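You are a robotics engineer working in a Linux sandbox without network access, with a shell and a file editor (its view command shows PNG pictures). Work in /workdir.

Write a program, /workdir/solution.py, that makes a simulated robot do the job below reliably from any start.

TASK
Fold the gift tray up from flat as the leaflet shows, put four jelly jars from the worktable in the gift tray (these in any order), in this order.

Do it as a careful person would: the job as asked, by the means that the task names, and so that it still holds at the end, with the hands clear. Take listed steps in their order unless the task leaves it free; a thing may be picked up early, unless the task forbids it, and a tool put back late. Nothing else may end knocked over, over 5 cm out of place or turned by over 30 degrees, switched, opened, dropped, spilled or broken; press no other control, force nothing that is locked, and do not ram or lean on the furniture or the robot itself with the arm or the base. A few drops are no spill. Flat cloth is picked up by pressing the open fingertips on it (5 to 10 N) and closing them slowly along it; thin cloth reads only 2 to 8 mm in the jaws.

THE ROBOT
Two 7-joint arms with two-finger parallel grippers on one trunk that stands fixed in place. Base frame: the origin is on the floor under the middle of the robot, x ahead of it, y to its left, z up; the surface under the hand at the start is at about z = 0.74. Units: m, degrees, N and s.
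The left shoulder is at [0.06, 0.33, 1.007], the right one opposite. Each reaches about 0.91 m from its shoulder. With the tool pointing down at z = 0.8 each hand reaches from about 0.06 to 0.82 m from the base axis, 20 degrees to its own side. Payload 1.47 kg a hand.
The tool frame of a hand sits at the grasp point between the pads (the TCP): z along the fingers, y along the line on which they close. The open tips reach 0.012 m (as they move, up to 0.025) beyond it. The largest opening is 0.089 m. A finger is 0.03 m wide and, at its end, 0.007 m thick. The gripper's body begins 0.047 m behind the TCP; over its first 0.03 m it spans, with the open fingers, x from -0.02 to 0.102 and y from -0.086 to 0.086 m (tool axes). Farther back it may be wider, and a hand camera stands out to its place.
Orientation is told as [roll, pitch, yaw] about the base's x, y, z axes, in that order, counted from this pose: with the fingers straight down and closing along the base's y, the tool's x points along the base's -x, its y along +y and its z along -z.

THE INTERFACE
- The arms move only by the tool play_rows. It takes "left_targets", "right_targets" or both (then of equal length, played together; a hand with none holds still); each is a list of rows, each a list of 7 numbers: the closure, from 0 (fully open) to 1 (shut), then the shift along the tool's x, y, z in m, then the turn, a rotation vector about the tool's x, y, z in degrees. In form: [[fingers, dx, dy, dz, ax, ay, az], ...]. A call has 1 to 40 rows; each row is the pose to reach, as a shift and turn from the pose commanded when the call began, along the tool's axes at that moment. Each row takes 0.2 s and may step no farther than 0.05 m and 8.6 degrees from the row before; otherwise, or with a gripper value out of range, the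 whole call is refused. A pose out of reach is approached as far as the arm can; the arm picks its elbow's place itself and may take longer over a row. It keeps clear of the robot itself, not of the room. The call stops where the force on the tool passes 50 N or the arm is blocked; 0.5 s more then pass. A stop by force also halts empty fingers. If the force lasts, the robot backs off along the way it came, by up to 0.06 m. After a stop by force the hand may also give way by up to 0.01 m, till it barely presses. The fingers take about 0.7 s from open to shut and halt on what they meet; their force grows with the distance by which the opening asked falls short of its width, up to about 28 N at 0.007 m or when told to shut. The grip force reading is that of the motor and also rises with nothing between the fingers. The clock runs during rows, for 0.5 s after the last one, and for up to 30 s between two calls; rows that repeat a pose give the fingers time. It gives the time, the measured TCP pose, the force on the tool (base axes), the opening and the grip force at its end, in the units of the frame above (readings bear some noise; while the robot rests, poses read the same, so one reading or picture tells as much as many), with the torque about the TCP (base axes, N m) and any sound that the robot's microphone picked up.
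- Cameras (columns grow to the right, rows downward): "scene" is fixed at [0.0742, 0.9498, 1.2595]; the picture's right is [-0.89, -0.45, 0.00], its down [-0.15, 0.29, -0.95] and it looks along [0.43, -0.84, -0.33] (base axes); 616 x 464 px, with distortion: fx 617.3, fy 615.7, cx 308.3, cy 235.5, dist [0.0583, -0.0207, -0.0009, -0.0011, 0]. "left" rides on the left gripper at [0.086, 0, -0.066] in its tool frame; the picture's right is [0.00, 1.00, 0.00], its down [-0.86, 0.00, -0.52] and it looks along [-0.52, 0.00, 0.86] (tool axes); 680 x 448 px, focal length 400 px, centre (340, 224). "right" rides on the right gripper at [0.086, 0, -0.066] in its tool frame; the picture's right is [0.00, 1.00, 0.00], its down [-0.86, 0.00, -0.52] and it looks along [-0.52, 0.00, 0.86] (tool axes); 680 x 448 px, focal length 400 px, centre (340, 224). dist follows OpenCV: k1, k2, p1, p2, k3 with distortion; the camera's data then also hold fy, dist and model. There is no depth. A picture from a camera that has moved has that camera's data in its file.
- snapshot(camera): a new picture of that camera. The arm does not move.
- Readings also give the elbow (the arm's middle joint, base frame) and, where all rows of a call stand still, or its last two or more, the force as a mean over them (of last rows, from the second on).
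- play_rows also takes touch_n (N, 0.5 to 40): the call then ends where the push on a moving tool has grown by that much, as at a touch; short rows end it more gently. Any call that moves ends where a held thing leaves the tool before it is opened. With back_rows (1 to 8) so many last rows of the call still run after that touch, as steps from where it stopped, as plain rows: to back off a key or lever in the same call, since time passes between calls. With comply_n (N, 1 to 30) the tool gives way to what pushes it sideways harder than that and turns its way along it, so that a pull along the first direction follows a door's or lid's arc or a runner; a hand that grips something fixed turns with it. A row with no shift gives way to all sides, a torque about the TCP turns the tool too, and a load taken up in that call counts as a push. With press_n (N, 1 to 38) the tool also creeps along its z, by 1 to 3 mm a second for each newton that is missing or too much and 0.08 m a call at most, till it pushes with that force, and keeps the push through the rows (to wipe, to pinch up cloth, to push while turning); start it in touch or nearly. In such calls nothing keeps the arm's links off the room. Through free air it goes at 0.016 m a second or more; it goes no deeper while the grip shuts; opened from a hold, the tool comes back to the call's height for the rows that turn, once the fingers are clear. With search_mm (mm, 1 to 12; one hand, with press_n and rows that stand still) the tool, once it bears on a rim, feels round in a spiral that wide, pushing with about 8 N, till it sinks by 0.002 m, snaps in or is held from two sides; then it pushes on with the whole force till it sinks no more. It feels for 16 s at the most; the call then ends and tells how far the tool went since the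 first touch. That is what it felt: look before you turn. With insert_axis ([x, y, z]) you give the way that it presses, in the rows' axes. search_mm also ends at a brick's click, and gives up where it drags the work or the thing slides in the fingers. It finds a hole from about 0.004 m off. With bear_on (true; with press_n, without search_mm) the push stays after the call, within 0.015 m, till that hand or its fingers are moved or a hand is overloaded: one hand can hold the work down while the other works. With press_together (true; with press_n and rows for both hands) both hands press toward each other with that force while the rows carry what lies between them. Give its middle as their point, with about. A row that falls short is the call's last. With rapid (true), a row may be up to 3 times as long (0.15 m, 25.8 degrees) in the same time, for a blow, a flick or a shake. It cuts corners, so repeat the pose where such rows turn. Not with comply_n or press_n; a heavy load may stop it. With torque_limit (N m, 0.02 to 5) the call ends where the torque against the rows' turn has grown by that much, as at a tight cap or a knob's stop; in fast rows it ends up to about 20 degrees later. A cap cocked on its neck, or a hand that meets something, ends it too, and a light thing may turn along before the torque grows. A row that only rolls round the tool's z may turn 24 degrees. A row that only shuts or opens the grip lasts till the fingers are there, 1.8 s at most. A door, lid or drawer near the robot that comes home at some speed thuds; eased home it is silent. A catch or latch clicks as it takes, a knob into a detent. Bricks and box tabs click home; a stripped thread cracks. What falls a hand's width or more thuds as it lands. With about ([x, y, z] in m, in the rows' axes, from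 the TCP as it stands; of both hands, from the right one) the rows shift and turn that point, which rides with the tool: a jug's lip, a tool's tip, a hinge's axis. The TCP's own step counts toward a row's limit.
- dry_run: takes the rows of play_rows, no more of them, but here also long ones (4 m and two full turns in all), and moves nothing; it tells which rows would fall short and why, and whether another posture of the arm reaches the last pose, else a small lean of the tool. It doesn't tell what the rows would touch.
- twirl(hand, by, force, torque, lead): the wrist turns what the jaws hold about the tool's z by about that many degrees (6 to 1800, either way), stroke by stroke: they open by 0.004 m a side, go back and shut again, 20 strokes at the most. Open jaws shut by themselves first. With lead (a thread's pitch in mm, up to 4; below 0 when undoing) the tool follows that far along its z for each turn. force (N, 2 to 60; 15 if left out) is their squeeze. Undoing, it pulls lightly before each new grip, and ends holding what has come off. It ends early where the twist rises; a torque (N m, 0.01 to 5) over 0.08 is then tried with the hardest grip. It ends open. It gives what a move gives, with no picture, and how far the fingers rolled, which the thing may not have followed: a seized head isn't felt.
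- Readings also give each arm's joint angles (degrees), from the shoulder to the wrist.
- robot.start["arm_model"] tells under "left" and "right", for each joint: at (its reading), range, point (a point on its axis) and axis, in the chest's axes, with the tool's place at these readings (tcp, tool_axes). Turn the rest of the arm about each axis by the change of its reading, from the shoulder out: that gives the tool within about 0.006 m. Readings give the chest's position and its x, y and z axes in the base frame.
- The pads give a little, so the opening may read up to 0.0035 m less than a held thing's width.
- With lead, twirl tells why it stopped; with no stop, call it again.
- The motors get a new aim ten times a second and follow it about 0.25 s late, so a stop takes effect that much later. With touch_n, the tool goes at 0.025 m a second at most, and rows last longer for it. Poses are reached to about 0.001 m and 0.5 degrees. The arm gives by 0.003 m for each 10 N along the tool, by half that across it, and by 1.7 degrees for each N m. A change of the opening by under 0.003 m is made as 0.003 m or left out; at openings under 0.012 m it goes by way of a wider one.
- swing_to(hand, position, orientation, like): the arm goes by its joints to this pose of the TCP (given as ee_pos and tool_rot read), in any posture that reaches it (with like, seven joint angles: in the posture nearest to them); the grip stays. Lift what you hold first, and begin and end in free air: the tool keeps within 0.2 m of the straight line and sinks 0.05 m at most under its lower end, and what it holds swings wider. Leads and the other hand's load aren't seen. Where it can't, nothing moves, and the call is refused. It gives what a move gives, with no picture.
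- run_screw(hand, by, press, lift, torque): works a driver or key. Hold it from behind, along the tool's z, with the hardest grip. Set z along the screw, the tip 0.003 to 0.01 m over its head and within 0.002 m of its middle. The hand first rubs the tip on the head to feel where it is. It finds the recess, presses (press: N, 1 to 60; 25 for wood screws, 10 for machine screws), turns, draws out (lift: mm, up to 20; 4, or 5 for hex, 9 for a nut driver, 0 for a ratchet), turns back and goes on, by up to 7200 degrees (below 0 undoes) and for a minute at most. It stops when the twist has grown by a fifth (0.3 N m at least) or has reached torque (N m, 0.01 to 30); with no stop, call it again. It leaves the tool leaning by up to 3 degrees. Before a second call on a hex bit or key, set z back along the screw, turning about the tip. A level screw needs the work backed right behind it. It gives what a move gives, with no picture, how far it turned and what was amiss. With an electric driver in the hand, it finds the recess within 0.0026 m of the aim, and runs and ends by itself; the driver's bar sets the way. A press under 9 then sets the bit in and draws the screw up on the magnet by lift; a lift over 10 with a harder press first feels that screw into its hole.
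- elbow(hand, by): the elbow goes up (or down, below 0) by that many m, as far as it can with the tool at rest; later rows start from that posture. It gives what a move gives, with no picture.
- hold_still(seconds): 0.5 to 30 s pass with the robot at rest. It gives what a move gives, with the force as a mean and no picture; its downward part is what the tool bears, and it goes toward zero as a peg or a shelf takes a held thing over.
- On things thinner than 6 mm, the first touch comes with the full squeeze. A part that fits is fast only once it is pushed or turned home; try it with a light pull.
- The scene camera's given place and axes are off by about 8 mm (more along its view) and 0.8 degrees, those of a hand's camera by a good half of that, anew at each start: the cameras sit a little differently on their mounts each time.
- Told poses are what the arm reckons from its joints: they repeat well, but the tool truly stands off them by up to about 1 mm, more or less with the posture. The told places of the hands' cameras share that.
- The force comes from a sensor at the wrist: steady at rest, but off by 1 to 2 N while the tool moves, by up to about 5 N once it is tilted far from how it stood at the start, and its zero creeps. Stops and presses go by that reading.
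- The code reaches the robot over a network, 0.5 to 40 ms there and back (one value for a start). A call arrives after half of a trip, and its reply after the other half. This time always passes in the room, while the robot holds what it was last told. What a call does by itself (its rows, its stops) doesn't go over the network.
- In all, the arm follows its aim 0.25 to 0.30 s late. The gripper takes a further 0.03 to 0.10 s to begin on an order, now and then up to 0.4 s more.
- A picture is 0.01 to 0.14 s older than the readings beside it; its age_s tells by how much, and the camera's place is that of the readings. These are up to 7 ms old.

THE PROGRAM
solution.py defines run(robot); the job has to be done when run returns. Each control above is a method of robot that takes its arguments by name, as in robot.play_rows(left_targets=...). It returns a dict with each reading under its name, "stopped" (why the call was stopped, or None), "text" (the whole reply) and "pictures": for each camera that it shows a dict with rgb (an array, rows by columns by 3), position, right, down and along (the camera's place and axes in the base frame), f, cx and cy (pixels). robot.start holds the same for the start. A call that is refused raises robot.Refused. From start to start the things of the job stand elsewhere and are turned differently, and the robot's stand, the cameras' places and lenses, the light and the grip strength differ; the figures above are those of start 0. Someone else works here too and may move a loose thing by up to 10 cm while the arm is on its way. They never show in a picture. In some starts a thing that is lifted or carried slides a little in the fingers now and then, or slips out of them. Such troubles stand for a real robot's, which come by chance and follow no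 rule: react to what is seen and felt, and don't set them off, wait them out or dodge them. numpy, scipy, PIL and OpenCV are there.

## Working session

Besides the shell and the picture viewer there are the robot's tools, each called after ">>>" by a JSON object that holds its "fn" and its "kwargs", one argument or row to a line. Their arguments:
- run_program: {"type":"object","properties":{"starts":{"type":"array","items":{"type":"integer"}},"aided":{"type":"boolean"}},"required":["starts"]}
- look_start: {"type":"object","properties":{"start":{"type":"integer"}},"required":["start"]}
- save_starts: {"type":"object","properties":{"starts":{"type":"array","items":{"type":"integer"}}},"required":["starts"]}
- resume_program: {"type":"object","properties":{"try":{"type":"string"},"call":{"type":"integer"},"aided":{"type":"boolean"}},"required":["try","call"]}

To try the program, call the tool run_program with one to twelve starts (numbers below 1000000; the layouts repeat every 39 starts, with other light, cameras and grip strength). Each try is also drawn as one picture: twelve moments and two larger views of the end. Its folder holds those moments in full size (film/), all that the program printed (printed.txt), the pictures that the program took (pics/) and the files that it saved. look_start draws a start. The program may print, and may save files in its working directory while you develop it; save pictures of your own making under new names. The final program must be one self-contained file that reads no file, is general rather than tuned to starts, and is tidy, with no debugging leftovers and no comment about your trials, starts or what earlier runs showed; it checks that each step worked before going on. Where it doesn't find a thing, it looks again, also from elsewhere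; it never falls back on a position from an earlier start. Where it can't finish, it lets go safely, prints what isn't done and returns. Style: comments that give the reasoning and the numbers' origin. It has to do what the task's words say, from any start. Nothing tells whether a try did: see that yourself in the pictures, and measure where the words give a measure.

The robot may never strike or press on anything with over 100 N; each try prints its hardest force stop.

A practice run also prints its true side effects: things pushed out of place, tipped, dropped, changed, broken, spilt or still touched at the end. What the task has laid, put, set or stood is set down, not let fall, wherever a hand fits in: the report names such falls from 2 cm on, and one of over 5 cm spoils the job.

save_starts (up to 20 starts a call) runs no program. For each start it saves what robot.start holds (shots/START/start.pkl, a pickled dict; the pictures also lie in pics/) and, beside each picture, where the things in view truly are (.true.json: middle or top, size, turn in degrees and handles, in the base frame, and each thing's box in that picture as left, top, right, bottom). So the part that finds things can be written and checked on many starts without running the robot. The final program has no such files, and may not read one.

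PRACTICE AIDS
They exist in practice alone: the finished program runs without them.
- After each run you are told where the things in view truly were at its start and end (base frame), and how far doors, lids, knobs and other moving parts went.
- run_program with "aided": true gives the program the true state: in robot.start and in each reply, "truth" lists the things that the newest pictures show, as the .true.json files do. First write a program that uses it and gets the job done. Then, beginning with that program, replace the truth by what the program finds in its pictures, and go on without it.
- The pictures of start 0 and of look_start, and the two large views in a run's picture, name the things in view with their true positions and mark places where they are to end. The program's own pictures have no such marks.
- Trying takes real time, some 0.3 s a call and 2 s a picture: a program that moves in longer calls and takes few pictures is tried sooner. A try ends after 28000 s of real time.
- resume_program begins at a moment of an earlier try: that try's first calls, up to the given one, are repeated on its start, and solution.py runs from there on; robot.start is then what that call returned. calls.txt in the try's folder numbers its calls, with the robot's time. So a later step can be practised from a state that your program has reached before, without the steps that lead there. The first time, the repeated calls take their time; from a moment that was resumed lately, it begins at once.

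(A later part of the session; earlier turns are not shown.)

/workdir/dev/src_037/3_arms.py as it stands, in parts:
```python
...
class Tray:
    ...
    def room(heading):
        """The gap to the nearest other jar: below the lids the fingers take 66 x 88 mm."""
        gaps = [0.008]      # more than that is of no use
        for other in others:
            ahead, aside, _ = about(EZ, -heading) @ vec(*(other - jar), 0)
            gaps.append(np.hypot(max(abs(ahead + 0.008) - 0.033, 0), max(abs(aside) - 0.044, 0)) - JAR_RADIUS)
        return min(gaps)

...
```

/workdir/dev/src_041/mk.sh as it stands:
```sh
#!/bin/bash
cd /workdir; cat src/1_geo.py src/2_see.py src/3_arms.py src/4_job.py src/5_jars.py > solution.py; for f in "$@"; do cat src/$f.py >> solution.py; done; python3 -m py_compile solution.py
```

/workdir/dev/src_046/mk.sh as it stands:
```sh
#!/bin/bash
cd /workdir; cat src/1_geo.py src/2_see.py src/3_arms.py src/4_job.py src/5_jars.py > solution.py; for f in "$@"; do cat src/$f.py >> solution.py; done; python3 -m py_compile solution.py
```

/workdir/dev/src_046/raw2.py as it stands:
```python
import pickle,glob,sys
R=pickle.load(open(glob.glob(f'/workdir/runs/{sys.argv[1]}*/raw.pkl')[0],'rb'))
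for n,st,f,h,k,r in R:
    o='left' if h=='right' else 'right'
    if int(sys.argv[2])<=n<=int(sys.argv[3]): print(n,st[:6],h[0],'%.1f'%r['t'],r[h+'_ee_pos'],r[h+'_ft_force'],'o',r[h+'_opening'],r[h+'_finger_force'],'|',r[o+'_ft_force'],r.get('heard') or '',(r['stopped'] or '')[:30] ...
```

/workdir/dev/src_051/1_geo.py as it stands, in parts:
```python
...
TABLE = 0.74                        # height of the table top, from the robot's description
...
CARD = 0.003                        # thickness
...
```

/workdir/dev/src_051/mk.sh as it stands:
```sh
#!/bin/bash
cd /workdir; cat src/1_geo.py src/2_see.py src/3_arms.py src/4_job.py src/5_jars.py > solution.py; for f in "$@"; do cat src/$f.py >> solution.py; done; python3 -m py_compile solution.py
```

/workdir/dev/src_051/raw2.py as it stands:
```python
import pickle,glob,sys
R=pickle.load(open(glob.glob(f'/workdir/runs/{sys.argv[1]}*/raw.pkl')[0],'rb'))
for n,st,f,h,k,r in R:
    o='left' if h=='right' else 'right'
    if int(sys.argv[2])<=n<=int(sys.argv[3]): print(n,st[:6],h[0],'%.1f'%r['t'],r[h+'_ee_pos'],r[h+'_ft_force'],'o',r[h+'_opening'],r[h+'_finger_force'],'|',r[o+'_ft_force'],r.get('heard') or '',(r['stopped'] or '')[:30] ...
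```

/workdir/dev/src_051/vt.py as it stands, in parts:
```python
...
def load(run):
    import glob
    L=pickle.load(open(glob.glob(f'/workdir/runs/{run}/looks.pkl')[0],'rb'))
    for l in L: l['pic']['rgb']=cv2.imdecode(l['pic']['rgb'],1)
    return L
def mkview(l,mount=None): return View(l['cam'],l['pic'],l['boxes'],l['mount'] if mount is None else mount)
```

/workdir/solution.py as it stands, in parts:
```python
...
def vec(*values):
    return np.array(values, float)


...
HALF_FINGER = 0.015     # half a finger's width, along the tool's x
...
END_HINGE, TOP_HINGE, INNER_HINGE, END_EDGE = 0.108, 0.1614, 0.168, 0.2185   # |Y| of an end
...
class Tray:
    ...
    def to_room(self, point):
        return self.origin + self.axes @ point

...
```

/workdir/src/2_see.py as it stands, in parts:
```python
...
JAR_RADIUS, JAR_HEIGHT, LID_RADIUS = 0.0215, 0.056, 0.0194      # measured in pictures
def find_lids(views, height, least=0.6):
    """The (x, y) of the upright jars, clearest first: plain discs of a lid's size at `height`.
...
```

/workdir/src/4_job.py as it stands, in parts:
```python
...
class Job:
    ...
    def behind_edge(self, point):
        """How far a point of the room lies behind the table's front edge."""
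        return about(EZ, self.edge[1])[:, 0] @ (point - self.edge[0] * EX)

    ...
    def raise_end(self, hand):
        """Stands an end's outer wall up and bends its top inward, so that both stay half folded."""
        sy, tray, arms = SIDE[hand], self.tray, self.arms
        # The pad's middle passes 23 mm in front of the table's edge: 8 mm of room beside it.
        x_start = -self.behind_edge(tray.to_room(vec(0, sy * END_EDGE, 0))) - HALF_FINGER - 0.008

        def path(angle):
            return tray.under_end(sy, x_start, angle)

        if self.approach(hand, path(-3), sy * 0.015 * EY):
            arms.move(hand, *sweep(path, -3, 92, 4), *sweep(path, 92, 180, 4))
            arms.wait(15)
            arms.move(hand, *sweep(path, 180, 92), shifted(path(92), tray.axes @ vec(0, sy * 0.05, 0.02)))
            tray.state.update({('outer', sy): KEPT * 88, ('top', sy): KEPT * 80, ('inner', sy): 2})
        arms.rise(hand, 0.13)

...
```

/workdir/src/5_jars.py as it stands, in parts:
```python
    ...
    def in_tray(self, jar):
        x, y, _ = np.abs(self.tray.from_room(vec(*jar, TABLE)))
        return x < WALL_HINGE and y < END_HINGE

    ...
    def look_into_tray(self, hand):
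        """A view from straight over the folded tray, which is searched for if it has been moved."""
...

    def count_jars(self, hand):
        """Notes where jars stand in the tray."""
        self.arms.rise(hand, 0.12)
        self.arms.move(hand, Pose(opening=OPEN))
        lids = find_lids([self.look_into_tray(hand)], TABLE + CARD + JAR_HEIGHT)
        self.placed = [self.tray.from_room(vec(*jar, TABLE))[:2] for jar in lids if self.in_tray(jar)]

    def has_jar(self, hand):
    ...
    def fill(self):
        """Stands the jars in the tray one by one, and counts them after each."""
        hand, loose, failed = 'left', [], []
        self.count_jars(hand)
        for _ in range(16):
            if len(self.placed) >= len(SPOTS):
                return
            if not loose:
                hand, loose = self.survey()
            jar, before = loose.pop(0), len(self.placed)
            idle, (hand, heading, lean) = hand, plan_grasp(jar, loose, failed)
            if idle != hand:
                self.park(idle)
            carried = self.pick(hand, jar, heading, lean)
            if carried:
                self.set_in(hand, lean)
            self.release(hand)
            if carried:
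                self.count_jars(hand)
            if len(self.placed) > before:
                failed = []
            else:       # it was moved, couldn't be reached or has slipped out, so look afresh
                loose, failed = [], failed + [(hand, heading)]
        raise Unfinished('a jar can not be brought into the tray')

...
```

>>> {"fn": "run_program", "kwargs": {
  "starts": [2037,36,2038,2026,2023],
  "aided": true
}}

```text
start 2037: the program ran to its end; ended at 899 s after 383 calls; force stops 0; side effects: none; picture: runs/052_start2037/film.png
truly, at the start (base frame, m): gift tray middle [0.609, -0.072, 0.741], turned 72.0 degrees; jelly jar middle [0.775, 0.102, 0.768], turned -65.0 degrees; gift tray inside top [0.605, -0.071, 0.743], turned 72.0 degrees; jelly jar middle [0.768, -0.074, 0.768], turned -75.0 degrees; jelly jar middle [0.778, -0.005, 0.768], turned -78.0 degrees; jelly jar middle [0.796, -0.202, 0.768], turned -92.0 degrees; gift tray left back ear middle [0.48, -0.172, 0.741], turned to 0.0 degrees (shut 90.0, open 0.0); gift tray right back ear middle [0.563, 0.084, 0.741], turned to 0.0 degrees (shut 90.0, open 0.0); gift tray left wall top middle [0.558, -0.229, 0.741], turned to 0.0 degrees (shut 90.0, open 0.0); gift tray left inner wall middle [0.549, -0.257, 0.741], turned to 0.0 degrees (shut 90.0, open 0.0); gift tray left outer wall middle [0.567, -0.201, 0.741], turned to 0.0 degrees (shut 90.0, open 0.0); gift tray back wall middle [0.52, -0.044, 0.741], turned to 0.0 degrees (shut 90.0, open 0.0); gift tray right wall top middle [0.659, 0.085, 0.741], turned to 0.0 degrees (shut 90.0, open 0.0); gift tray right inner wall middle [0.668, 0.113, 0.741], turned to 0.0 degrees (shut 90.0, open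 0.0); gift tray right outer wall middle [0.65, 0.056, 0.741], turned to 0.0 degrees (shut 90.0, open 0.0); gift tray left front ear middle [0.655, -0.228, 0.741], turned to 0.0 degrees (shut 90.0, open 0.0)
truly, at the end (base frame, m): gift tray middle [0.523, 0.01, 0.741], turned 90.0 degrees; jelly jar middle [0.555, 0.052, 0.771], turned -71.0 degrees; jelly jar middle [0.556, -0.033, 0.771], turned -61.0 degrees; jelly jar middle [0.503, 0.051, 0.771], turned -74.0 degrees; jelly jar middle [0.505, -0.033, 0.771], turned -52.0 degrees; gift tray right wall top middle [0.523, 0.115, 0.794], turned to 93.2 degrees (shut 90.0, open 0.0); gift tray left wall top middle [0.523, -0.095, 0.794], turned to 92.7 degrees (shut 90.0, open 0.0); gift tray right outer wall middle [0.523, 0.119, 0.768], turned to 89.5 degrees (shut 90.0, open 0.0); gift tray left outer wall middle [0.523, -0.099, 0.768], turned to 89.5 degrees (shut 90.0, open 0.0); gift tray right inner wall middle [0.523, 0.111, 0.768], turned to 86.0 degrees (shut 90.0, open 0.0); gift tray left inner wall middle [0.523, -0.091, 0.768], turned to 86.5 degrees (shut 90.0, open 0.0); gift tray back wall middle [0.457, 0.01, 0.768], turned to 89.4 degrees (shut 90.0, open 0.0); gift tray front wall middle [0.59, 0.01, 0.768], turned to 89.4 degrees (shut 90.0, open 0.0); chew tower leaflet middle [0.731, -0.52, 0.873], turned 90.0 degrees
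truly, parts that move: gift tray left back ear turns from 90 (shut) to 0 (open) degrees: 0 at the start, -63.5 to 147.6 on the way, 89.6 at the end; gift tray right back ear turns from 90 (shut) to 0 (open) degrees: 0 at the start, -63.5 to 150.5 on the way, 89.6 at the end; gift tray left wall top turns from 90 (shut) to 0 (open) degrees: 0 at the start, 0 to 98.5 on the way, 92.7 at the end; gift tray left inner wall turns from 90 (shut) to 0 (open) degrees: 0 at the start, 0 to 108.2 on the way, 86.5 at the end; gift tray left outer wall turns from 90 (shut) to 0 (open) degrees: 0 at the start, 0 to 90.5 on the way, 89.5 at the end; gift tray back wall turns from 90 (shut) to 0 (open) degrees: 0 at the start, 0 to 156.1 on the way, 89.4 at the end; gift tray right wall top turns from 90 (shut) to 0 (open) degrees: 0 at the start, 0 to 98.6 on the way, 93.2 at the end; gift tray right inner wall turns from 90 (shut) to 0 (open) degrees: 0 at the start, 0 to 108.5 on the way, 86 at the end
END 383 calls; odd: ['290 slide l [] in ']

start 36: the program ran to its end; ended at 1060 s after 461 calls; force stops 0; side effects: none; picture: runs/052_start36/film.png
truly, at the start (base frame, m): gift tray middle [0.596, 0.195, 0.741], turned -104.0 degrees; jelly jar middle [0.798, -0.01, 0.768], turned -94.0 degrees; gift tray inside top [0.6, 0.194, 0.743], turned -104.0 degrees; jelly jar middle [0.745, 0.154, 0.768], turned -100.0 degrees; jelly jar middle [0.76, 0.056, 0.768], turned -71.0 degrees; jelly jar middle [0.809, 0.177, 0.768], turned -83.0 degrees; gift tray right inner wall middle [0.548, 0.007, 0.741], turned to 0.0 degrees (shut 90.0, open 0.0); gift tray right wall top middle [0.555, 0.036, 0.741], turned to 0.0 degrees (shut 90.0, open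 0.0); gift tray right front ear middle [0.474, 0.088, 0.741], turned to 0.0 degrees (shut 90.0, open 0.0); gift tray right outer wall middle [0.563, 0.064, 0.741], turned to 0.0 degrees (shut 90.0, open 0.0); gift tray front wall middle [0.505, 0.218, 0.741], turned to 0.0 degrees (shut 90.0, open 0.0); gift tray right back ear middle [0.652, 0.042, 0.741], turned to 0.0 degrees (shut 90.0, open 0.0); gift tray left front ear middle [0.54, 0.348, 0.741], turned to 0.0 degrees (shut 90.0, open 0.0); chew tower leaflet middle [0.681, -0.37, 0.873], turned 90.0 degrees; gift tray left outer wall middle [0.629, 0.326, 0.741], turned to 0.0 degrees (shut 90.0, open 0.0); gift tray left wall top middle [0.636, 0.355, 0.741], turned to 0.0 degrees (shut 90.0, open 0.0)
truly, at the end (base frame, m): gift tray middle [0.476, 0.011, 0.741], turned -89.0 degrees; jelly jar middle [0.509, 0.054, 0.771], turned -94.0 degrees; gift tray inside top [0.48, 0.011, 0.743], turned -89.0 degrees; jelly jar middle [0.511, -0.031, 0.771], turned -77.0 degrees; jelly jar middle [0.456, 0.053, 0.771], turned -90.0 degrees; jelly jar middle [0.459, -0.031, 0.771], turned -74.0 degrees; gift tray left wall top middle [0.475, 0.116, 0.794], turned to 93.9 degrees (shut 90.0, open 0.0); gift tray right wall top middle [0.477, -0.094, 0.794], turned to 93.9 degrees (shut 90.0, open 0.0); gift tray right front ear middle [0.44, -0.094, 0.767], turned to 89.6 degrees (shut 90.0, open 0.0); gift tray left outer wall middle [0.475, 0.12, 0.768], turned to 89.5 degrees (shut 90.0, open 0.0); gift tray right outer wall middle [0.477, -0.097, 0.768], turned to 89.5 degrees (shut 90.0, open 0.0); gift tray left inner wall middle [0.475, 0.113, 0.768], turned to 85.3 degrees (shut 90.0, open 0.0); gift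 tray right inner wall middle [0.477, -0.09, 0.768], turned to 85.3 degrees (shut 90.0, open 0.0); gift tray left back ear middle [0.513, 0.117, 0.767], turned to 89.6 degrees (shut 90.0, open 0.0); gift tray right back ear middle [0.514, -0.094, 0.767], turned to 89.6 degrees (shut 90.0, open 0.0); chew tower leaflet middle [0.681, -0.37, 0.873], turned 90.0 degrees
truly, parts that move: gift tray right inner wall turns from 90 (shut) to 0 (open) degrees: 0 at the start, 0 to 108.4 on the way, 85.3 at the end; gift tray right wall top turns from 90 (shut) to 0 (open) degrees: 0 at the start, 0 to 98.9 on the way, 93.9 at the end; gift tray right front ear turns from 90 (shut) to 0 (open) degrees: 0 at the start, -68.3 to 147.2 on the way, 89.6 at the end; gift tray right outer wall turns from 90 (shut) to 0 (open) degrees: 0 at the start, 0 to 90.5 on the way, 89.5 at the end; gift tray front wall turns from 90 (shut) to 0 (open) degrees: 0 at the start, 0 to 157.6 on the way, 89.5 at the end; gift tray right back ear turns from 90 (shut) to 0 (open) degrees: 0 at the start, -71 to 147.4 on the way, 89.6 at the end; gift tray left front ear turns from 90 (shut) to 0 (open) degrees: 0 at the start, -68.3 to 149.3 on the way, 89.6 at the end; gift tray left outer wall turns from 90 (shut) to 0 (open) degrees: 0 at the start, 0 to 90.5 on the way, 89.5 at the end
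END 461 calls; odd: ['282 approach r [] ']

start 2038: the program ran to its end; ended at 1036 s after 468 calls; force stops 0; side effects: none; picture: runs/052_start2038/film.png
truly, at the start (base frame, m): gift tray middle [0.584, 0.062, 0.741], turned -77.0 degrees; jelly jar middle [0.822, 0.229, 0.768], turned -97.0 degrees; gift tray inside top [0.588, 0.063, 0.743], turned -77.0 degrees; jelly jar middle [0.785, 0.136, 0.768], turned -69.0 degrees; jelly jar middle [0.774, -0.049, 0.768], turned -114.0 degrees; jelly jar middle [0.842, 0.064, 0.768], turned -77.0 degrees; gift tray left front ear middle [0.463, 0.171, 0.741], turned to 0.0 degrees (shut 90.0, open 0.0); gift tray left inner wall middle [0.539, 0.251, 0.741], turned to 0.0 degrees (shut 90.0, open 0.0); gift tray left wall top middle [0.545, 0.222, 0.741], turned to 0.0 degrees (shut 90.0, open 0.0); gift tray left outer wall middle [0.552, 0.193, 0.741], turned to 0.0 degrees (shut 90.0, open 0.0); gift tray left back ear middle [0.642, 0.214, 0.741], turned to 0.0 degrees (shut 90.0, open 0.0); gift tray front wall middle [0.493, 0.04, 0.741], turned to 0.0 degrees (shut 90.0, open 0.0); gift tray right front ear middle [0.526, -0.09, 0.741], turned to 0.0 degrees (shut 90.0, open 0.0); gift tray back wall middle [0.675, 0.084, 0.741], turned to 0.0 degrees (shut 90.0, open 0.0); gift tray right outer wall middle [0.615, -0.069, 0.741], turned to 0.0 degrees (shut 90.0, open 0.0); gift tray right wall top middle [0.622, -0.098, 0.741], turned to 0.0 degrees (shut 90.0, open 0.0)
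truly, at the end (base frame, m): gift tray middle [0.523, 0.01, 0.741], turned -90.0 degrees; jelly jar middle [0.553, 0.052, 0.771], turned -89.0 degrees; gift tray inside top [0.527, 0.01, 0.743], turned -90.0 degrees; jelly jar middle [0.555, -0.032, 0.771], turned -47.0 degrees; jelly jar middle [0.501, 0.052, 0.771], turned -78.0 degrees; jelly jar middle [0.842, 0.064, 0.768], turned -77.0 degrees; gift tray left wall top middle [0.523, 0.115, 0.794], turned to 92.6 degrees (shut 90.0, open 0.0); gift tray right wall top middle [0.524, -0.095, 0.794], turned to 92.6 degrees (shut 90.0, open 0.0); gift tray left outer wall middle [0.523, 0.119, 0.768], turned to 89.5 degrees (shut 90.0, open 0.0); gift tray right outer wall middle [0.524, -0.098, 0.768], turned to 89.5 degrees (shut 90.0, open 0.0); gift tray left inner wall middle [0.523, 0.112, 0.768], turned to 86.7 degrees (shut 90.0, open 0.0); gift tray right inner wall middle [0.524, -0.091, 0.768], turned to 86.6 degrees (shut 90.0, open 0.0); gift tray left back ear middle [0.56, 0.115, 0.767], turned to 89.6 degrees (shut 90.0, open 0.0); gift tray right back ear middle [0.561, -0.095, 0.767], turned to 89.6 degrees (shut 90.0, open 0.0); chew tower leaflet middle [0.731, -0.37, 0.873], turned 90.0 degrees; gift tray front wall middle [0.457, 0.01, 0.768], turned to 89.4 degrees (shut 90.0, open 0.0)
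truly, parts that move: gift tray left front ear turns from 90 (shut) to 0 (open) degrees: 0 at the start, -66.1 to 150.5 on the way, 89.6 at the end; gift tray left inner wall turns from 90 (shut) to 0 (open) degrees: 0 at the start, 0 to 109.4 on the way, 86.7 at the end; gift tray left wall top turns from 90 (shut) to 0 (open) degrees: 0 at the start, 0 to 98.6 on the way, 92.6 at the end; gift tray left outer wall turns from 90 (shut) to 0 (open) degrees: 0 at the start, 0 to 90.5 on the way, 89.5 at the end; gift tray left back ear turns from 90 (shut) to 0 (open) degrees: 0 at the start, -76.4 to 147.1 on the way, 89.6 at the end; gift tray front wall turns from 90 (shut) to 0 (open) degrees: 0 at the start, 0 to 157 on the way, 89.4 at the end; gift tray right front ear turns from 90 (shut) to 0 (open) degrees: 0 at the start, -66.1 to 147.6 on the way, 89.6 at the end; gift tray back wall turns from 90 (shut) to 0 (open) degrees: 0 at the start, 0 to 160.2 on the way, 89.4 at the end
END 468 calls; odd: []

start 2026: the program ran to its end; ended at 905 s after 383 calls; force stops 0; side effects: none; picture: runs/052_start2026/film.png
truly, at the start (base frame, m): gift tray middle [0.544, 0.013, 0.741], turned -110.0 degrees; jelly jar middle [0.739, 0.175, 0.768], turned -95.0 degrees; gift tray inside top [0.548, 0.012, 0.743], turned -110.0 degrees; jelly jar middle [0.734, 0.055, 0.768], turned -114.0 degrees; jelly jar middle [0.736, -0.11, 0.768], turned -92.0 degrees; jelly jar middle [0.73, -0.033, 0.768], turned -91.0 degrees; gift tray right wall top middle [0.489, -0.142, 0.741], turned to 0.0 degrees (shut 90.0, open 0.0); gift tray right inner wall middle [0.479, -0.17, 0.741], turned to 0.0 degrees (shut 90.0, open 0.0); gift tray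 right outer wall middle [0.499, -0.114, 0.741], turned to 0.0 degrees (shut 90.0, open 0.0); gift tray right front ear middle [0.412, -0.083, 0.741], turned to 0.0 degrees (shut 90.0, open 0.0); gift tray right back ear middle [0.585, -0.144, 0.741], turned to 0.0 degrees (shut 90.0, open 0.0); gift tray front wall middle [0.456, 0.044, 0.741], turned to 0.0 degrees (shut 90.0, open 0.0); gift tray left front ear middle [0.502, 0.171, 0.741], turned to 0.0 degrees (shut 90.0, open 0.0); gift tray back wall middle [0.632, -0.018, 0.741], turned to 0.0 degrees (shut 90.0, open 0.0); gift tray left outer wall middle [0.589, 0.141, 0.741], turned to 0.0 degrees (shut 90.0, open 0.0); gift tray left wall top middle [0.599, 0.169, 0.741], turned to 0.0 degrees (shut 90.0, open 0.0)
truly, at the end (base frame, m): gift tray middle [0.476, 0.014, 0.741], turned -90.0 degrees; jelly jar middle [0.508, 0.055, 0.771], turned -109.0 degrees; gift tray inside top [0.48, 0.014, 0.743], turned -90.0 degrees; jelly jar middle [0.507, -0.031, 0.771], turned -74.0 degrees; jelly jar middle [0.458, 0.056, 0.771], turned -91.0 degrees; jelly jar middle [0.458, -0.03, 0.771], turned -87.0 degrees; gift tray left wall top middle [0.476, 0.119, 0.794], turned to 92.8 degrees (shut 90.0, open 0.0); gift tray right wall top middle [0.475, -0.092, 0.794], turned to 93.2 degrees (shut 90.0, open 0.0); gift tray left outer wall middle [0.476, 0.122, 0.768], turned to 89.5 degrees (shut 90.0, open 0.0); gift tray right front ear middle [0.438, -0.091, 0.767], turned to 89.6 degrees (shut 90.0, open 0.0); gift tray right outer wall middle [0.475, -0.095, 0.768], turned to 89.5 degrees (shut 90.0, open 0.0); gift tray left inner wall middle [0.476, 0.115, 0.768], turned to 86.4 degrees (shut 90.0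, open 0.0); gift tray right inner wall middle [0.475, -0.088, 0.768], turned to 86.0 degrees (shut 90.0, open 0.0); gift tray right back ear middle [0.512, -0.092, 0.767], turned to 89.6 degrees (shut 90.0, open 0.0); gift tray front wall middle [0.409, 0.014, 0.768], turned to 89.4 degrees (shut 90.0, open 0.0); chew tower leaflet middle [0.681, -0.47, 0.873], turned 90.0 degrees
truly, parts that move: gift tray right wall top turns from 90 (shut) to 0 (open) degrees: 0 at the start, 0 to 98.7 on the way, 93.2 at the end; gift tray right inner wall turns from 90 (shut) to 0 (open) degrees: 0 at the start, 0 to 108 on the way, 86 at the end; gift tray right outer wall turns from 90 (shut) to 0 (open) degrees: 0 at the start, 0 to 90.5 on the way, 89.5 at the end; gift tray right front ear turns from 90 (shut) to 0 (open) degrees: 0 at the start, -63.8 to 147.3 on the way, 89.6 at the end; gift tray right back ear turns from 90 (shut) to 0 (open) degrees: 0 at the start, -76.6 to 145.2 on the way, 89.6 at the end; gift tray front wall turns from 90 (shut) to 0 (open) degrees: 0 at the start, 0 to 156.2 on the way, 89.4 at the end; gift tray left front ear turns from 90 (shut) to 0 (open) degrees: 0 at the start, -63.8 to 151.8 on the way, 89.6 at the end; gift tray back wall turns from 90 (shut) to 0 (open) degrees: 0 at the start, 0 to 160.2 on the way, 89.9 at the end
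END 383 calls; odd: []

start 2023: the program ran to its end; ended at 1038 s after 457 calls; force stops 0; side effects: none; picture: runs/052_start2023/film.png
truly, at the start (base frame, m): gift tray middle [0.524, -0.144, 0.741], turned -114.0 degrees; jelly jar middle [0.727, 0.03, 0.768], turned -76.0 degrees; gift tray inside top [0.528, -0.146, 0.743], turned -114.0 degrees; jelly jar middle [0.735, -0.135, 0.768], turned -99.0 degrees; jelly jar middle [0.731, -0.041, 0.768], turned -121.0 degrees; jelly jar middle [0.7, -0.207, 0.768], turned -126.0 degrees; gift tray left front ear middle [0.495, 0.016, 0.741], turned to 0.0 degrees (shut 90.0, open 0.0); gift tray right inner wall middle [0.446, -0.322, 0.741], turned to 0.0 degrees (shut 90.0, open 0.0); gift tray right wall top middle [0.458, -0.295, 0.741], turned to 0.0 degrees (shut 90.0, open 0.0); gift tray right outer wall middle [0.47, -0.268, 0.741], turned to 0.0 degrees (shut 90.0, open 0.0); gift tray left inner wall middle [0.603, 0.033, 0.741], turned to 0.0 degrees (shut 90.0, open 0.0); gift tray left wall top middle [0.591, 0.007, 0.741], turned to 0.0 degrees (shut 90.0, open 0.0); gift tray right front ear middle [0.386, -0.23, 0.741], turned to 0.0 degrees (shut 90.0, open 0.0); gift tray left outer wall middle [0.579, -0.021, 0.741], turned to 0.0 degrees (shut 90.0, open 0.0); gift tray right back ear middle [0.554, -0.304, 0.741], turned to 0.0 degrees (shut 90.0, open 0.0); gift tray front wall middle [0.439, -0.106, 0.741], turned to 0.0 degrees (shut 90.0, open 0.0)
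truly, at the end (base frame, m): gift tray middle [0.474, 0.008, 0.741], turned -90.0 degrees; jelly jar middle [0.506, 0.053, 0.771], turned -101.0 degrees; gift tray inside top [0.478, 0.008, 0.743], turned -90.0 degrees; jelly jar middle [0.507, -0.033, 0.771], turned -26.0 degrees; jelly jar middle [0.455, 0.052, 0.771], turned -117.0 degrees; jelly jar middle [0.455, -0.034, 0.771], turned -74.0 degrees; gift tray right wall top middle [0.473, -0.097, 0.794], turned to 93.5 degrees (shut 90.0, open 0.0); gift tray left wall top middle [0.475, 0.114, 0.794], turned to 92.8 degrees (shut 90.0, open 0.0); gift tray left front ear middle [0.438, 0.114, 0.767], turned to 89.6 degrees (shut 90.0, open 0.0); gift tray right outer wall middle [0.473, -0.1, 0.768], turned to 89.5 degrees (shut 90.0, open 0.0); gift tray left outer wall middle [0.475, 0.117, 0.768], turned to 89.5 degrees (shut 90.0, open 0.0); gift tray right inner wall middle [0.473, -0.093, 0.768], turned to 85.7 degrees (shut 90.0, open 0.0); gift tray left inner wall middle [0.475, 0.11, 0.768], turned to 86.4 degrees (shut 90.0, open 0.0); gift tray left back ear middle [0.512, 0.113, 0.767], turned to 89.6 degrees (shut 90.0, open 0.0); gift tray front wall middle [0.407, 0.009, 0.768], turned to 89.4 degrees (shut 90.0, open 0.0); gift tray back wall middle [0.54, 0.008, 0.768], turned to 90.1 degrees (shut 90.0, open 0.0)
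truly, parts that move: gift tray left front ear turns from 90 (shut) to 0 (open) degrees: 0 at the start, -64.4 to 150.4 on the way, 89.6 at the end; gift tray right inner wall turns from 90 (shut) to 0 (open) degrees: 0 at the start, 0 to 107.3 on the way, 85.7 at the end; gift tray right wall top turns from 90 (shut) to 0 (open) degrees: 0 at the start, 0 to 98.8 on the way, 93.5 at the end; gift tray right outer wall turns from 90 (shut) to 0 (open) degrees: 0 at the start, 0 to 90.5 on the way, 89.5 at the end; gift tray left inner wall turns from 90 (shut) to 0 (open) degrees: 0 at the start, 0 to 109.3 on the way, 86.4 at the end; gift tray left wall top turns from 90 (shut) to 0 (open) degrees: 0 at the start, 0 to 98.7 on the way, 92.8 at the end; gift tray right front ear turns from 90 (shut) to 0 (open) degrees: 0 at the start, -64.4 to 149.2 on the way, 89.6 at the end; gift tray left outer wall turns from 90 (shut) to 0 (open) degrees: 0 at the start, 0 to 90.5 on the way, 89.5 at the end
END 457 calls; odd: ['235 roll_end l [] ']
```

```bash
cd /workdir; for s in 2038 36 2026 2023 2037; do echo == $s; grep -E "^(GAIN|pick|survey|count|  !)" runs/052_start$s/log.txt | cut -c1-140; done
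```

```text
== 2038
GAIN 2.4444444444444446
count_jars 301 []
survey 304 right [[0.773, -0.049], [0.784, 0.135], [0.822, 0.227], [0.841, 0.062]]
pick['left', -10, 32] 330-332 t=828 ->False o0.0556
survey 334 right [[0.773, -0.049], [0.785, 0.136], [0.822, 0.227], [0.841, 0.063]]
pick['left', -25, 32] 360-366 t=879 ->True o0.0400
count_jars 372 [[0.03, 0.04]]
pick['left', -5, 28] 375-377 t=896 ->False o0.0560
survey 379 right [[0.784, 0.136], [0.822, 0.227], [0.841, 0.063]]
pick['left', -20, 28] 405-411 t=947 ->True o0.0396
count_jars 417 [[0.03, 0.043], [0.029, 0.004], [0.033, -0.031]]
pick['left', -5, 28] 420-422 t=964 ->False o0.0560
survey 424 right [[0.822, 0.227]]
pick['left', -20, 28] 450-456 t=1016 ->True o0.0396
count_jars 462 [[-0.021, 0.043], [0.03, 0.043], [0.029, 0.004], [0.034, -0.038], [-0.008, -0.06]]
== 36
  ! 282 approach r [] in row 3 (right hand): the force on the tool changed by as muc [-0.2, -0.6, 3.5]
GAIN 2.046511627906977
count_jars 332 []
survey 335 left [[0.745, 0.153], [0.808, 0.176]]
pick['left', -5, 28] 342-348 t=888 ->True o0.0400
count_jars 354 [[0.034, 0.043]]
pick['left', -5, 28] 357-363 t=913 ->True o0.0396
count_jars 369 [[0.034, 0.041], [0.035, -0.043]]
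survey 372 left [[0.76, 0.056], [0.796, -0.009]]
pick['left', -20, 28] 388-390 t=950 ->False o0.0560
survey 392 left [[0.76, 0.056], [0.797, -0.009]]
pick['left', 20, 28] 408-414 t=985 ->True o0.0400
count_jars 420 [[-0.019, 0.041], [0.034, 0.041], [0.034, -0.043]]
pick['left', -5, 36] 423-425 t=1003 ->False o0.0560
survey 427 left [[0.797, -0.009]]
pick['left', -20, 32] 443-449 t=1038 ->True o0.0400
count_jars 455 [[-0.019, 0.041], [-0.018, -0.043], [0.034, 0.041], [0.034, -0.043]]
== 2026
GAIN 1.3333333333333333
count_jars 283 []
survey 286 left [[0.731, 0.053], [0.734, -0.111], [0.738, 0.172]]
pick['left', -5, 28] 293-299 t=779 ->True o0.0400
count_jars 305 [[0.033, 0.042]]
pick['left', -5, 36] 308-310 t=796 ->False o0.0559
survey 312 left [[0.734, -0.111], [0.738, 0.171]]
pick['left', -20, 32] 319-325 t=820 ->True o0.0400
count_jars 331 [[0.033, 0.042], [0.032, -0.044]]
pick['left', -5, 28] 334-340 t=844 ->True o0.0400
count_jars 346 [[0.033, 0.042], [-0.017, 0.042], [0.032, -0.044]]
survey 349 left [[0.728, -0.034]]
pick['left', -5, 28] 365-371 t=887 ->True o0.0395
count_jars 377 [[-0.017, -0.043], [-0.017, 0.042], [0.033, 0.042], [0.032, -0.044]]
== 2023
  ! 235 roll_end l [] in row 1 (left hand): the held thing left the tool; the comman [0.4, -1.1, 0.1]
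GAIN 2.046511627906977
count_jars 311 []
survey 314 right [[0.699, -0.205], [0.725, 0.031], [0.73, -0.04], [0.733, -0.133]]
pick['right', -25, 40] 338-344 t=862 ->True o0.0395
count_jars 350 [[0.032, 0.044]]
pick['left', 0, 28] 355-357 t=886 ->False o0.0564
survey 359 right [[0.725, 0.031], [0.73, -0.039], [0.733, -0.133]]
pick['left', -50, 28] 385-391 t=937 ->True o0.0391
count_jars 397 [[0.032, 0.045], [0.035, -0.038], [-0.003, -0.053]]
pick['left', -5, 28] 400-406 t=961 ->True o0.0395
count_jars 412 [[-0.019, 0.044], [0.032, 0.045], [0.034, -0.04]]
survey 415 right [[0.733, -0.133]]
pick['right', -25, 40] 439-445 t=1017 ->True o0.0395
count_jars 451 [[-0.019, 0.044], [-0.017, -0.042], [0.032, 0.044], [0.033, -0.041]]
== 2037
  ! 290 slide l [] in row 3 (left hand): the held thing left the tool; the comman [-0.9, -0.3, -0.5]
GAIN 1
count_jars 294 []
survey 297 left [[0.766, -0.072], [0.774, 0.102], [0.776, -0.004], [0.795, -0.2]]
pick['left', -5, 36] 304-310 t=783 ->True o0.0400
count_jars 316 [[0.032, 0.042]]
pick['left', -5, 28] 319-325 t=808 ->True o0.0397
count_jars 331 [[0.032, 0.042], [0.033, -0.043]]
pick['left', -5, 28] 334-340 t=831 ->True o0.0400
count_jars 346 [[-0.02, 0.041], [0.032, 0.042], [0.033, -0.043]]
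pick['right', -25, 40] 350-352 t=851 ->False o0.0555
survey 354 left [[0.795, -0.2]]
pick['right', -40, 40] 364-370 t=880 ->True o0.0400
count_jars 376 [[-0.019, 0.041], [-0.017, -0.043], [0.033, -0.043], [0.032, 0.042]]
```

```bash
cd /workdir; python3 - <<'E'
p='src/5_jars.py'; s=open(p).read()
s=s.replace('''    def count_jars(self, hand):
        """Notes where jars stand in the tray."""
''','''    def count_jars(self, hand, brought):
        """Notes where jars stand in the tray: no more than were brought, as glare can mimic a lid."""
''')
s=s.replace("for jar in lids if self.in_tray(jar)]\n","for jar in lids if self.in_tray(jar)][:brought]\n")
s=s.replace('''        hand, loose, failed = 'left', [], []
        self.count_jars(hand)
''','''        hand, loose, failed, brought = 'left', [], [], 0
        self.look_into_tray(hand)
''')
s=s.replace('''            if carried:
                self.count_jars(hand)
''','''            if carried:
                brought += 1
                self.count_jars(hand, brought)
''')
open(p,'w').write(s)
E
sed -n '/def fill/,/def withdraw/p' src/5_jars.py; grep -n -B6 -A14 "! 282" runs/052_start36/log.txt | cut -c1-170; python3 src/raw2.py 052_start36 279 286 | cut -c1-200
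cat > dev/o8.py <<'E'
exec(open('/workdir/src/vt.py').read())
for run,g in (('052_start2038',2.444),('052_start2023',2.05)):
  for l in load(run):
    if l['tag']=='count_jars' and l['cam']=='left':
        l['pic']['rgb']=np.clip(l['pic']['rgb']*g,0,255).astype('u1'); T=l['truth']
        print(run,l['call'],np.round([p-(T['x'],T['y']) for p in find_lids([mkview(l)],TABLE+CARD+JAR_HEIGHT)],3).tolist())
E
python3 dev/o8.py
```

```text
    def fill(self):
        """Stands the jars in the tray one by one, and counts them after each."""
        hand, loose, failed, brought = 'left', [], [], 0
        self.look_into_tray(hand)
        for _ in range(16):
            if len(self.placed) >= len(SPOTS):
                return
            if not loose:
                hand, loose = self.survey()
            jar, before = loose.pop(0), len(self.placed)
            idle, (hand, heading, lean) = hand, plan_grasp(jar, loose, failed)
            if idle != hand:
                self.park(idle)
            carried = self.pick(hand, jar, heading, lean)
            if carried:
                self.set_in(hand, lean)
            self.release(hand)
            if carried:
                brought += 1
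                self.count_jars(hand, brought)
            if len(self.placed) > before:
                failed = []
            else:       # it was moved, couldn't be reached or has slipped out, so look afresh
                loose, failed = [], failed + [(hand, heading)]
        raise Unfinished('a jar can not be brought into the tray')

    def withdraw(self):
48-press_tabs['left'] 257-262 t=672 ->None o0.0000
49-   . 264 l 0.94/200 sb34 y14 t0.2(+1 +0 +0.2) w-88 e--88 e-+89 w+91 e+-90/88 e++89 o+89 t+94 i+86
50-fold_end['left'] 217-264 t=673 ->None sb34 y14 t0.2(+1 +0 +0.2) w-88 e--88 e-+89 w+91 e+-90/88 e++89 o+90 t+94 i+86
51-   . 272 l 0.99/478 sb32 y13 t0.2(+1 -0 +0.2) w-91 e--87 e-+89 w+88 e+-89 e++89 o+89 t+93 i+87
52-   . land 275 0.99/196 True
53-   . 280 r 0.91/320 sb33 y13 t-0.4(+2 +1 -0.4) w-89 e--87 e-+89 w+91 e+-89 e++89 o+89 t+93 i+87
54:  ! 282 approach r [] in row 3 (right hand): the force on the tool changed by as muc [-0.2, -0.6, 3.5]
55-raise_end['right'] 280-283 t=722 ->None o0.0888
56-   . 285 r 0.92/328 sb33 y13 t-0.4(+2 +1 -0.4) w-89 e--87 e-+89 w+91 e+-89 e++89 o+89 t+93 i+87
57-raise_end['right'] 285-293 t=775 ->None o0.0504
58-   . 295 r 0.95/400 sb34 y13 t-0.0(+2 +1 -0.0) w-88 e--87/90 e-+89 w+91/89 e+-88 e++89 o-53 t-46/49 i-2 o+89 t+93 i+87
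59-roll_end['right'] 295-309 t=817 ->True o0.0276
60-  heard 312 click, click
61-press_tabs['right'] 309-314 t=824 ->None o0.0000
62-   . 316 r 0.94/194 sb34 y13 t0.1(+2 +1 +0.1) w-88 e--87/90 e-+89 w+92/89 e+-88 e++89 o-90 t-94 i-86 o+89 t+93 i+87
63-fold_end['right'] 264-316 t=826 ->None sb34 y13 t0.1(+2 +1 +0.1) w-88 e--87/90 e-+89 w+92/89 e+-88 e++89 o-90 t-94 i-86 o+89 t+93 i+87
64-   . 323 l 0.98/337 sb31 y13 t0.2(+0 +0 +0.2) w-91 e--87/90 e-+89 w+88 e+-88 e++89 o-90 t-93 i-86 o+89 t+93 i+87
65-   . land 326 1.00/218 True
66-   . 332 l 0.98/339 sb103 y11 t0.4(+1 -0 -0.6) w-91 e--87/90 e-+89 w+88 e+-88 e++89 o-91 t-93 i-85 o+90 t+91/94 i+88/85
67-GAIN 2.046511627906977
68-   . spot 335 1.00/159 sb103 y12 t0.5(+1 +1 -0.5) w-90 
279 secure r 713.3 [0.3881, -0.0967, 0.9422] [0.1, -0.3, 0.0] o 0.0888 0.0 | [-2.9, 1.5, 17.5]  
281 approa r 716.7 [0.3518, -0.1881, 0.8456] [0.1, -0.1, 0.2] o 0.0888 0.0 | [-1.5, 1.7, 16.7]  
282 approa r 720.7 [0.351, -0.1896, 0.7715] [-0.2, -0.6, 3.5] o 0.0884 0.1 | [-2.2, 2.6, 18.9]  stopped in row 3 (right hand):
283 raise_ r 722.0 [0.3511, -0.1903, 0.8811] [-0.1, 0.1, 0.2] o 0.0888 0.0 | [-2.2, 2.6, 19.1]  
284 fold_e r 724.2 [0.3896, -0.0951, 0.9419] [0.0, 0.0, -0.1] o 0.0888 0.0 | [-1.9, 2.3, 18.6]  
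286 approa r 738.2 [0.3506, -0.1876, 0.8457] [-0.2, -0.2, 0.2] o 0.0888 0.1 | [-1.8, 0.7, 18.8]  
052_start2038 304 []
052_start2038 375 []
052_start2038 420 []
052_start2038 465 []
052_start2023 314 []
052_start2023 400 []
052_start2023 415 []
```

```bash
cd /workdir; sed -i "s/('052_start2038',2.444),('052_start2023',2.05)/('052_start2038',1),('052_start2023',1)/" dev/o8.py; python3 dev/o8.py; for d in runs/039* runs/041* runs/046* runs/05*; do echo -n "${d:5:3}/${d:14} $(grep '^edge' $d/log.txt | tail -1 | cut -c6-) "; done | fold -w 200
```

```text
052_start2038 304 []
052_start2038 375 [[0.028, 0.042]]
052_start2038 420 [[0.027, 0.042], [0.026, 0.003], [0.03, -0.032]]
052_start2038 465 [[-0.024, 0.041], [0.027, 0.042], [0.026, 0.002], [0.032, -0.039], [-0.011, -0.061]]
052_start2023 314 []
052_start2023 400 [[0.031, 0.045], [0.034, -0.038], [-0.004, -0.052]]
052_start2023 415 [[-0.02, 0.044], [0.031, 0.045], [0.033, -0.04]]
039/39 [ 0.4215 -0.1267] 039/42 [ 0.3726 -0.066 ] 039/46 [0.4225 0.0179] 039/47 [ 0.4212 -0.1837] 039/49 [ 0.4222 -0.1804] 039/50 [ 0.4212 -0.0924] 039/51 [0.4214 0.1016] 039/52 [0.372  0.0972] 039/53
 [0.3719 0.0059] 039/54 None 039/55 [0.4225 0.0361] 039/57 [ 0.4221 -0.1076] 041/54 [ 0.4218 -0.0903] 041/59 [ 0.3735 -0.1563] 041/60 [ 0.4727 -0.0595] 041/61 [0.4206 0.0609] 041/62 [ 0.3721 -0.2487] 
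041/63 [0.3711 0.0852] 041/64 [ 0.3242 -0.1688] 041/66 [0.3712 0.0387] 041/67 [ 0.3709 -0.0429] 041/68 [0.3732 0.0447] 041/69 [0.3695 0.4772] 041/71 [ 0.3716 -0.1143] 046/2006 [ 0.423 -0.047] 046/2008
 [ 0.3729 -0.0273] 046/2009 [ 0.3719 -0.1836] 046/2012 [ 0.3724 -0.2266] 046/2022 [0.4715 0.0827] 046/2023 [ 0.372  -0.0848] 046/2026 [ 0.3715 -0.0753] 046/2032 [ 0.4236 -0.0463] 046/2037 [0.4244 0.29
81] 046/2062 [ 0.3734 -0.3977] 046/74 [ 0.3715 -0.1592] 046/77 [0.3723 0.0088] 051/2037 [0.4199 0.009 ] 051/2038 [0.42   0.0207] 051/2075 [ 0.4227 -0.1338] 051/3021 [ 0.4222 -0.1391] 051/3035 [0.372  
0.0798] 051/3047 [ 0.423  -0.1257] 051/3048 [ 0.4215 -0.142 ] 051/3064 [ 0.4212 -0.0701] 051/3065 [0.3741 0.0002] 051/3071 [ 0.3725 -0.0449] 052/2023 [0.3715 0.0185] 052/2026 [ 0.3712 -0.0445] 052/203
7 [ 0.4199 -0.0529] 052/2038 [0.4202 0.0184] 052/36 [ 0.3743 -0.1926] 
```

```bash
cd /workdir; grep -H -E "^  ! [0-9]+ (approach|raise_end)" runs/03[6-9]*/log.txt runs/0[45]*/log.txt | cut -c6-170; python3 - <<'E'
import pickle,glob,numpy as np
R=pickle.load(open('runs/052_start36/raw.pkl','rb'))
for r in R:
    if r[0] in (282,287): print(r[0],r[5]['text'][:420].replace('\n',' | '), r[5]['right_wrist_torque'])
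# overhang of the strip's corner and true room at each raise
for d in sorted(glob.glob('runs/05*'))+sorted(glob.glob('runs/046*')):
    R=pickle.load(open(d+'/raw.pkl','rb')); o=[]
    for a,b in zip(R,R[1:]):
        if a[1]=='approach' and b[1]=='raise_end':
            p=a[5][a[3]+'_ee_pos']; e=round((p[0]+.02-.32)/.05)*.05+.32; o.append('%.1f'%((e-p[0])*1000-15))
    print(d[5:].replace('_start','/'),*o,end=' | ')
E
```

```text
036_start1/log.txt:  ! 122 approach r [] in row 2 (right hand): the force on the tool changed by as muc [-0.1, -0.4, 0.3]
036_start1/log.txt:  ! 127 approach r [] in row 2 (right hand): the force on the tool changed by as muc [-0.1, -0.2, 0.2]
036_start1/log.txt:  ! 132 approach r [] in row 2 (right hand): the force on the tool changed by as muc [0.1, -0.5, 0.4]
036_start1/log.txt:  ! 137 approach r [] in row 2 (right hand): the force on the tool changed by as muc [0.0, -0.2, 0.4]
036_start1/log.txt:  ! 142 approach r [] in row 3 (right hand): the force on the tool changed by as muc [0.0, -0.5, 0.0]
036_start21/log.txt:  ! 135 approach r [] in row 3 (right hand): the force on the tool changed by as muc [-0.1, -0.4, 2.3]
036_start33/log.txt:  ! 128 approach r [] in row 2 (right hand): the force on the tool changed by as muc [0.2, 0.0, 1.5]
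036_start33/log.txt:  ! 133 approach r [] in row 3 (right hand): the force on the tool changed by as muc [-0.1, -0.6, 1.5]
036_start33/log.txt:  ! 138 approach r [] in row 3 (right hand): the force on the tool changed by as muc [0.4, -0.3, 1.4]
036_start34/log.txt:  ! 138 approach r [] in row 3 (right hand): the force on the tool changed by as muc [-0.4, -0.2, 0.2]
036_start34/log.txt:  ! 143 approach r [] in row 3 (right hand): the force on the tool changed by as muc [-0.3, -0.2, -0.5]
036_start34/log.txt:  ! 148 approach r [] in row 2 (right hand): the force on the tool changed by as muc [-0.5, -0.2, 0.2]
036_start36/log.txt:  ! 130 approach r [] in row 3 (right hand): the force on the tool changed by as muc [-0.2, -0.4, 0.6]
036_start36/log.txt:  ! 135 approach r [] in row 2 (right hand): the force on the tool changed by as muc [-0.3, -0.1, 0.4]
036_start36/log.txt:  ! 140 approach r [] in row 2 (right hand): the force on the tool changed by as muc [0.0, -0.1, 0.2]
036_start36/log.txt:  ! 145 approach r [] in row 2 (right hand): the force on the tool changed by as muc [0.0, 0.1, 0.6]
036_start36/log.txt:  ! 150 approach r [] in row 2 (right hand): the force on the tool changed by as muc [-0.5, -0.1, 0.0]
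036_start4/log.txt:  ! 136 approach r [] in row 3 (right hand): the force on the tool changed by as muc [0.0, 0.1, -0.3]
036_start4/log.txt:  ! 141 approach r [] in row 2 (right hand): the force on the tool changed by as muc [0.0, -0.2, -0.4]
036_start4/log.txt:  ! 146 approach r [] in row 3 (right hand): the force on the tool changed by as muc [-0.2, 0.0, -0.3]
036_start4/log.txt:  ! 151 approach r [] in row 2 (right hand): the force on the tool changed by as muc [0.0, 0.1, -0.5]
036_start4/log.txt:  ! 156 approach r [] in row 3 (right hand): the force on the tool changed by as muc [-0.2, 0.0, -0.2]
036_start7/log.txt:  ! 125 approach r [] in row 3 (right hand): the force on the tool changed by as muc [0.0, -0.2, 1.9]
036_start7/log.txt:  ! 130 approach r [] in row 2 (right hand): the force on the tool changed by as muc [-0.3, -0.2, -0.1]
052_start36/log.txt:  ! 282 approach r [] in row 3 (right hand): the force on the tool changed by as muc [-0.2, -0.6, 3.5]
282 t: 720.7 | left_ee_pos: [0.4098, 0.0741, 0.7672] | left_tool_rot: [0.6, 0.3, -179.8] | left_ft_force: [-2.2, 2.6, 18.9] | left_still pressing with: 18 | left_wrist_torque: [0.02, 0.11, -0.02] | left_opening: 0.0 | left_finger_force: 16.7 | left_joint angles: [15.6, 15.5, 19.5, 137.0, -10.3, 28.2, 43.7] | left_elbow: [0.1759, 0.2789, 1.276] | right_ee_pos: [0.351, -0.1896, 0.7715] | right_tool_rot: [44.3, -0.2, -0.7] | right_ft_force: [-0.2, [-0.1, -0.02, -0.01]
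287 t: 742.2 | left_ee_pos: [0.4099, 0.074, 0.7672] | left_tool_rot: [0.7, 0.4, -179.8] | left_ft_force: [-1.8, 0.4, 18.2] | left_still pressing with: 18 | left_wrist_torque: [0.03, 0.12, 0.01] | left_opening: 0.0 | left_finger_force: 15.3 | left_joint angles: [15.6, 15.4, 19.5, 137.0, -10.2, 28.1, 43.6] | left_elbow: [0.1759, 0.2789, 1.276] | right_ee_pos: [0.3503, -0.1877, 0.7649] | right_tool_rot: [45.0, 0.0, -0.4] | right_ft_force: [0.0, -0 [-0.02, -0.01, -0.02]
051/2037 7.6 8.3 | 051/2038 7.2 7.8 | 051/2075 3.8 5.6 | 051/3021 3.6 6.5 | 051/3035 6.3 5.2 | 051/3047 3.6 5.1 | 051/3048 4.9 6.5 | 051/3064 5.9 7.1 | 051/3065 2.8 4.2 | 051/3071 4.5 4.6 | 052/2023 5.4 5.2 | 052/2026 6.2 6.7 | 052/2037 7.2 8.3 | 052/2038 7.0 6.9 | 052/36 2.2 4.0 4.2 | 046/2006 3.8 4.5 | 046/2008 4.3 4.3 | 046/2009 5.2 6.7 | 046/2012 5.3 6.2 | 046/2022 5.7 7.1 | 046/2023 4.9 5.4 | 046/2026 5.6 6.6 | 046/2032 4.0 4.1 | 046/2037 | 046/2062 1.9 5.3 | 046/74 4.8 7.7 | 046/77 5.8 5.7 | 
```

```bash
cd /workdir; python3 - <<'E'
p='src/4_job.py'; s=open(p).read()
old='''        # The pad's middle passes 23 mm in front of the table's edge: 8 mm of room beside it.
        x_start = -self.behind_edge(tray.to_room(vec(0, sy * END_EDGE, 0))) - HALF_FINGER - 0.008
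'''
new='''        # The finger passes in front of the table's edge: 3 mm for its wider links, and 8 mm of room.
        x_start = -self.behind_edge(tray.to_room(vec(0, sy * END_EDGE, 0))) - HALF_FINGER - 0.011
'''
assert old in s
open(p,'w').write(s.replace(old,new))
E
src/mk.sh; cp -r src dev/src_053
wc solution.py; awk 'length>115' solution.py; grep -n -i -E "open\(|pickle|truth|debug|start [0-9]|trial|print" solution.py; python3 -m pyflakes solution.py 2>&1 | head; sed -n '/^def redness/,/^class View/p;/^    def pick/,/^    def lower/p' solution.py
```

```text
 1332  8737 67360 solution.py
                and abs(self.tray.state['turn'] - self.edge[1]) < 6 and (not sy or self.behind_edge(corner) < -0.02))
        arms.travel(hand, tray.pad(INNER, sy, 0, 0.165, 0.13, 45, 0.055), tray.pad(INNER, sy, 0, 0.165, 0.088, 45, 0.055))
469:    A lid scores 0.7 to 1, or 0.4 in an overexposed picture; the leaflets' print up to 0.5.
498:        # Its face is smooth, unlike print, and its hue lies between gold (-0.3) and white (0),
1331:        print(f'Stopped: {trouble}. Not done: {"; ".join(steps)}. Jars in the tray: {len(job.placed)} of 4.')
python3.13: No module named pyflakes
def redness(logs):
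    """1 on the red card and 0 elsewhere, from the logarithms of R, G and B.

    log(R B / G^2) hardly changes with shade or colour cast: it is about 0 or less on wood, floor
    and robot, and 0.6 or more on the card. But where R is overexposed the card turns pink and
    reads less; it is then known by its B of 0.89 G, as the wood's is 0.7 G.
    """
    red, green, blue = np.moveaxis(logs, -1, 0)
    card = np.where(red > np.log(248 + DARK), np.clip(red - green + np.log(0.89), 0.1, 0.6), 0.6)
    return np.clip(1.09 * (red + blue - 2 * green) / card - 0.09, 0, 1)


class View:
    def pick(self, hand, jar, heading, lean):
        """Takes a jar and lifts it over the tray's walls. False if it is gone or has slipped out."""
        arms = self.arms
        # From here the camera sees the lid from straight above, clear of the fingers.
        over = vec(*(jar - 0.03 * vec(*cos_sin(heading))), TABLE + GRIP_HEIGHT + 0.09)
        # The hand goes straight ahead to it, as leaflets stand close beside the jars.
        entry = vec(self.edge[0] + 0.1, jar[1], TABLE + 0.2)
        arms.travel(hand, Pose(entry, leaning(0, 28), JAR_OPENING), Pose(over, leaning(heading, lean)))
        # A faint lid will do here, since its place is known.
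        lids = find_lids([self.view(hand)], TABLE + JAR_HEIGHT, least=0.35)
        seen = [lid for lid in lids if np.linalg.norm(lid - jar) < 0.015]
        if not seen:
            # It was moved, or glare hides it. If a new survey has shown it there again, it is the glare.
            seen = [jar for place in self.unseen if np.linalg.norm(place - jar) < 0.005]
            self.unseen.append(jar)
        if seen:
            place = vec(*seen[0], TABLE + GRIP_HEIGHT)
            if arms.travel(hand, Pose(place + 0.045 * EZ)) and arms.move(hand, Pose(place), touch_n=6):
                arms.move(hand, Pose(opening=0.0), Pose())
            if self.has_jar(hand):
                arms.move(hand, Pose(place + CARRY * EZ), Pose(), step=0.02)
        return self.has_jar(hand)

    def lower(self, hand):
```

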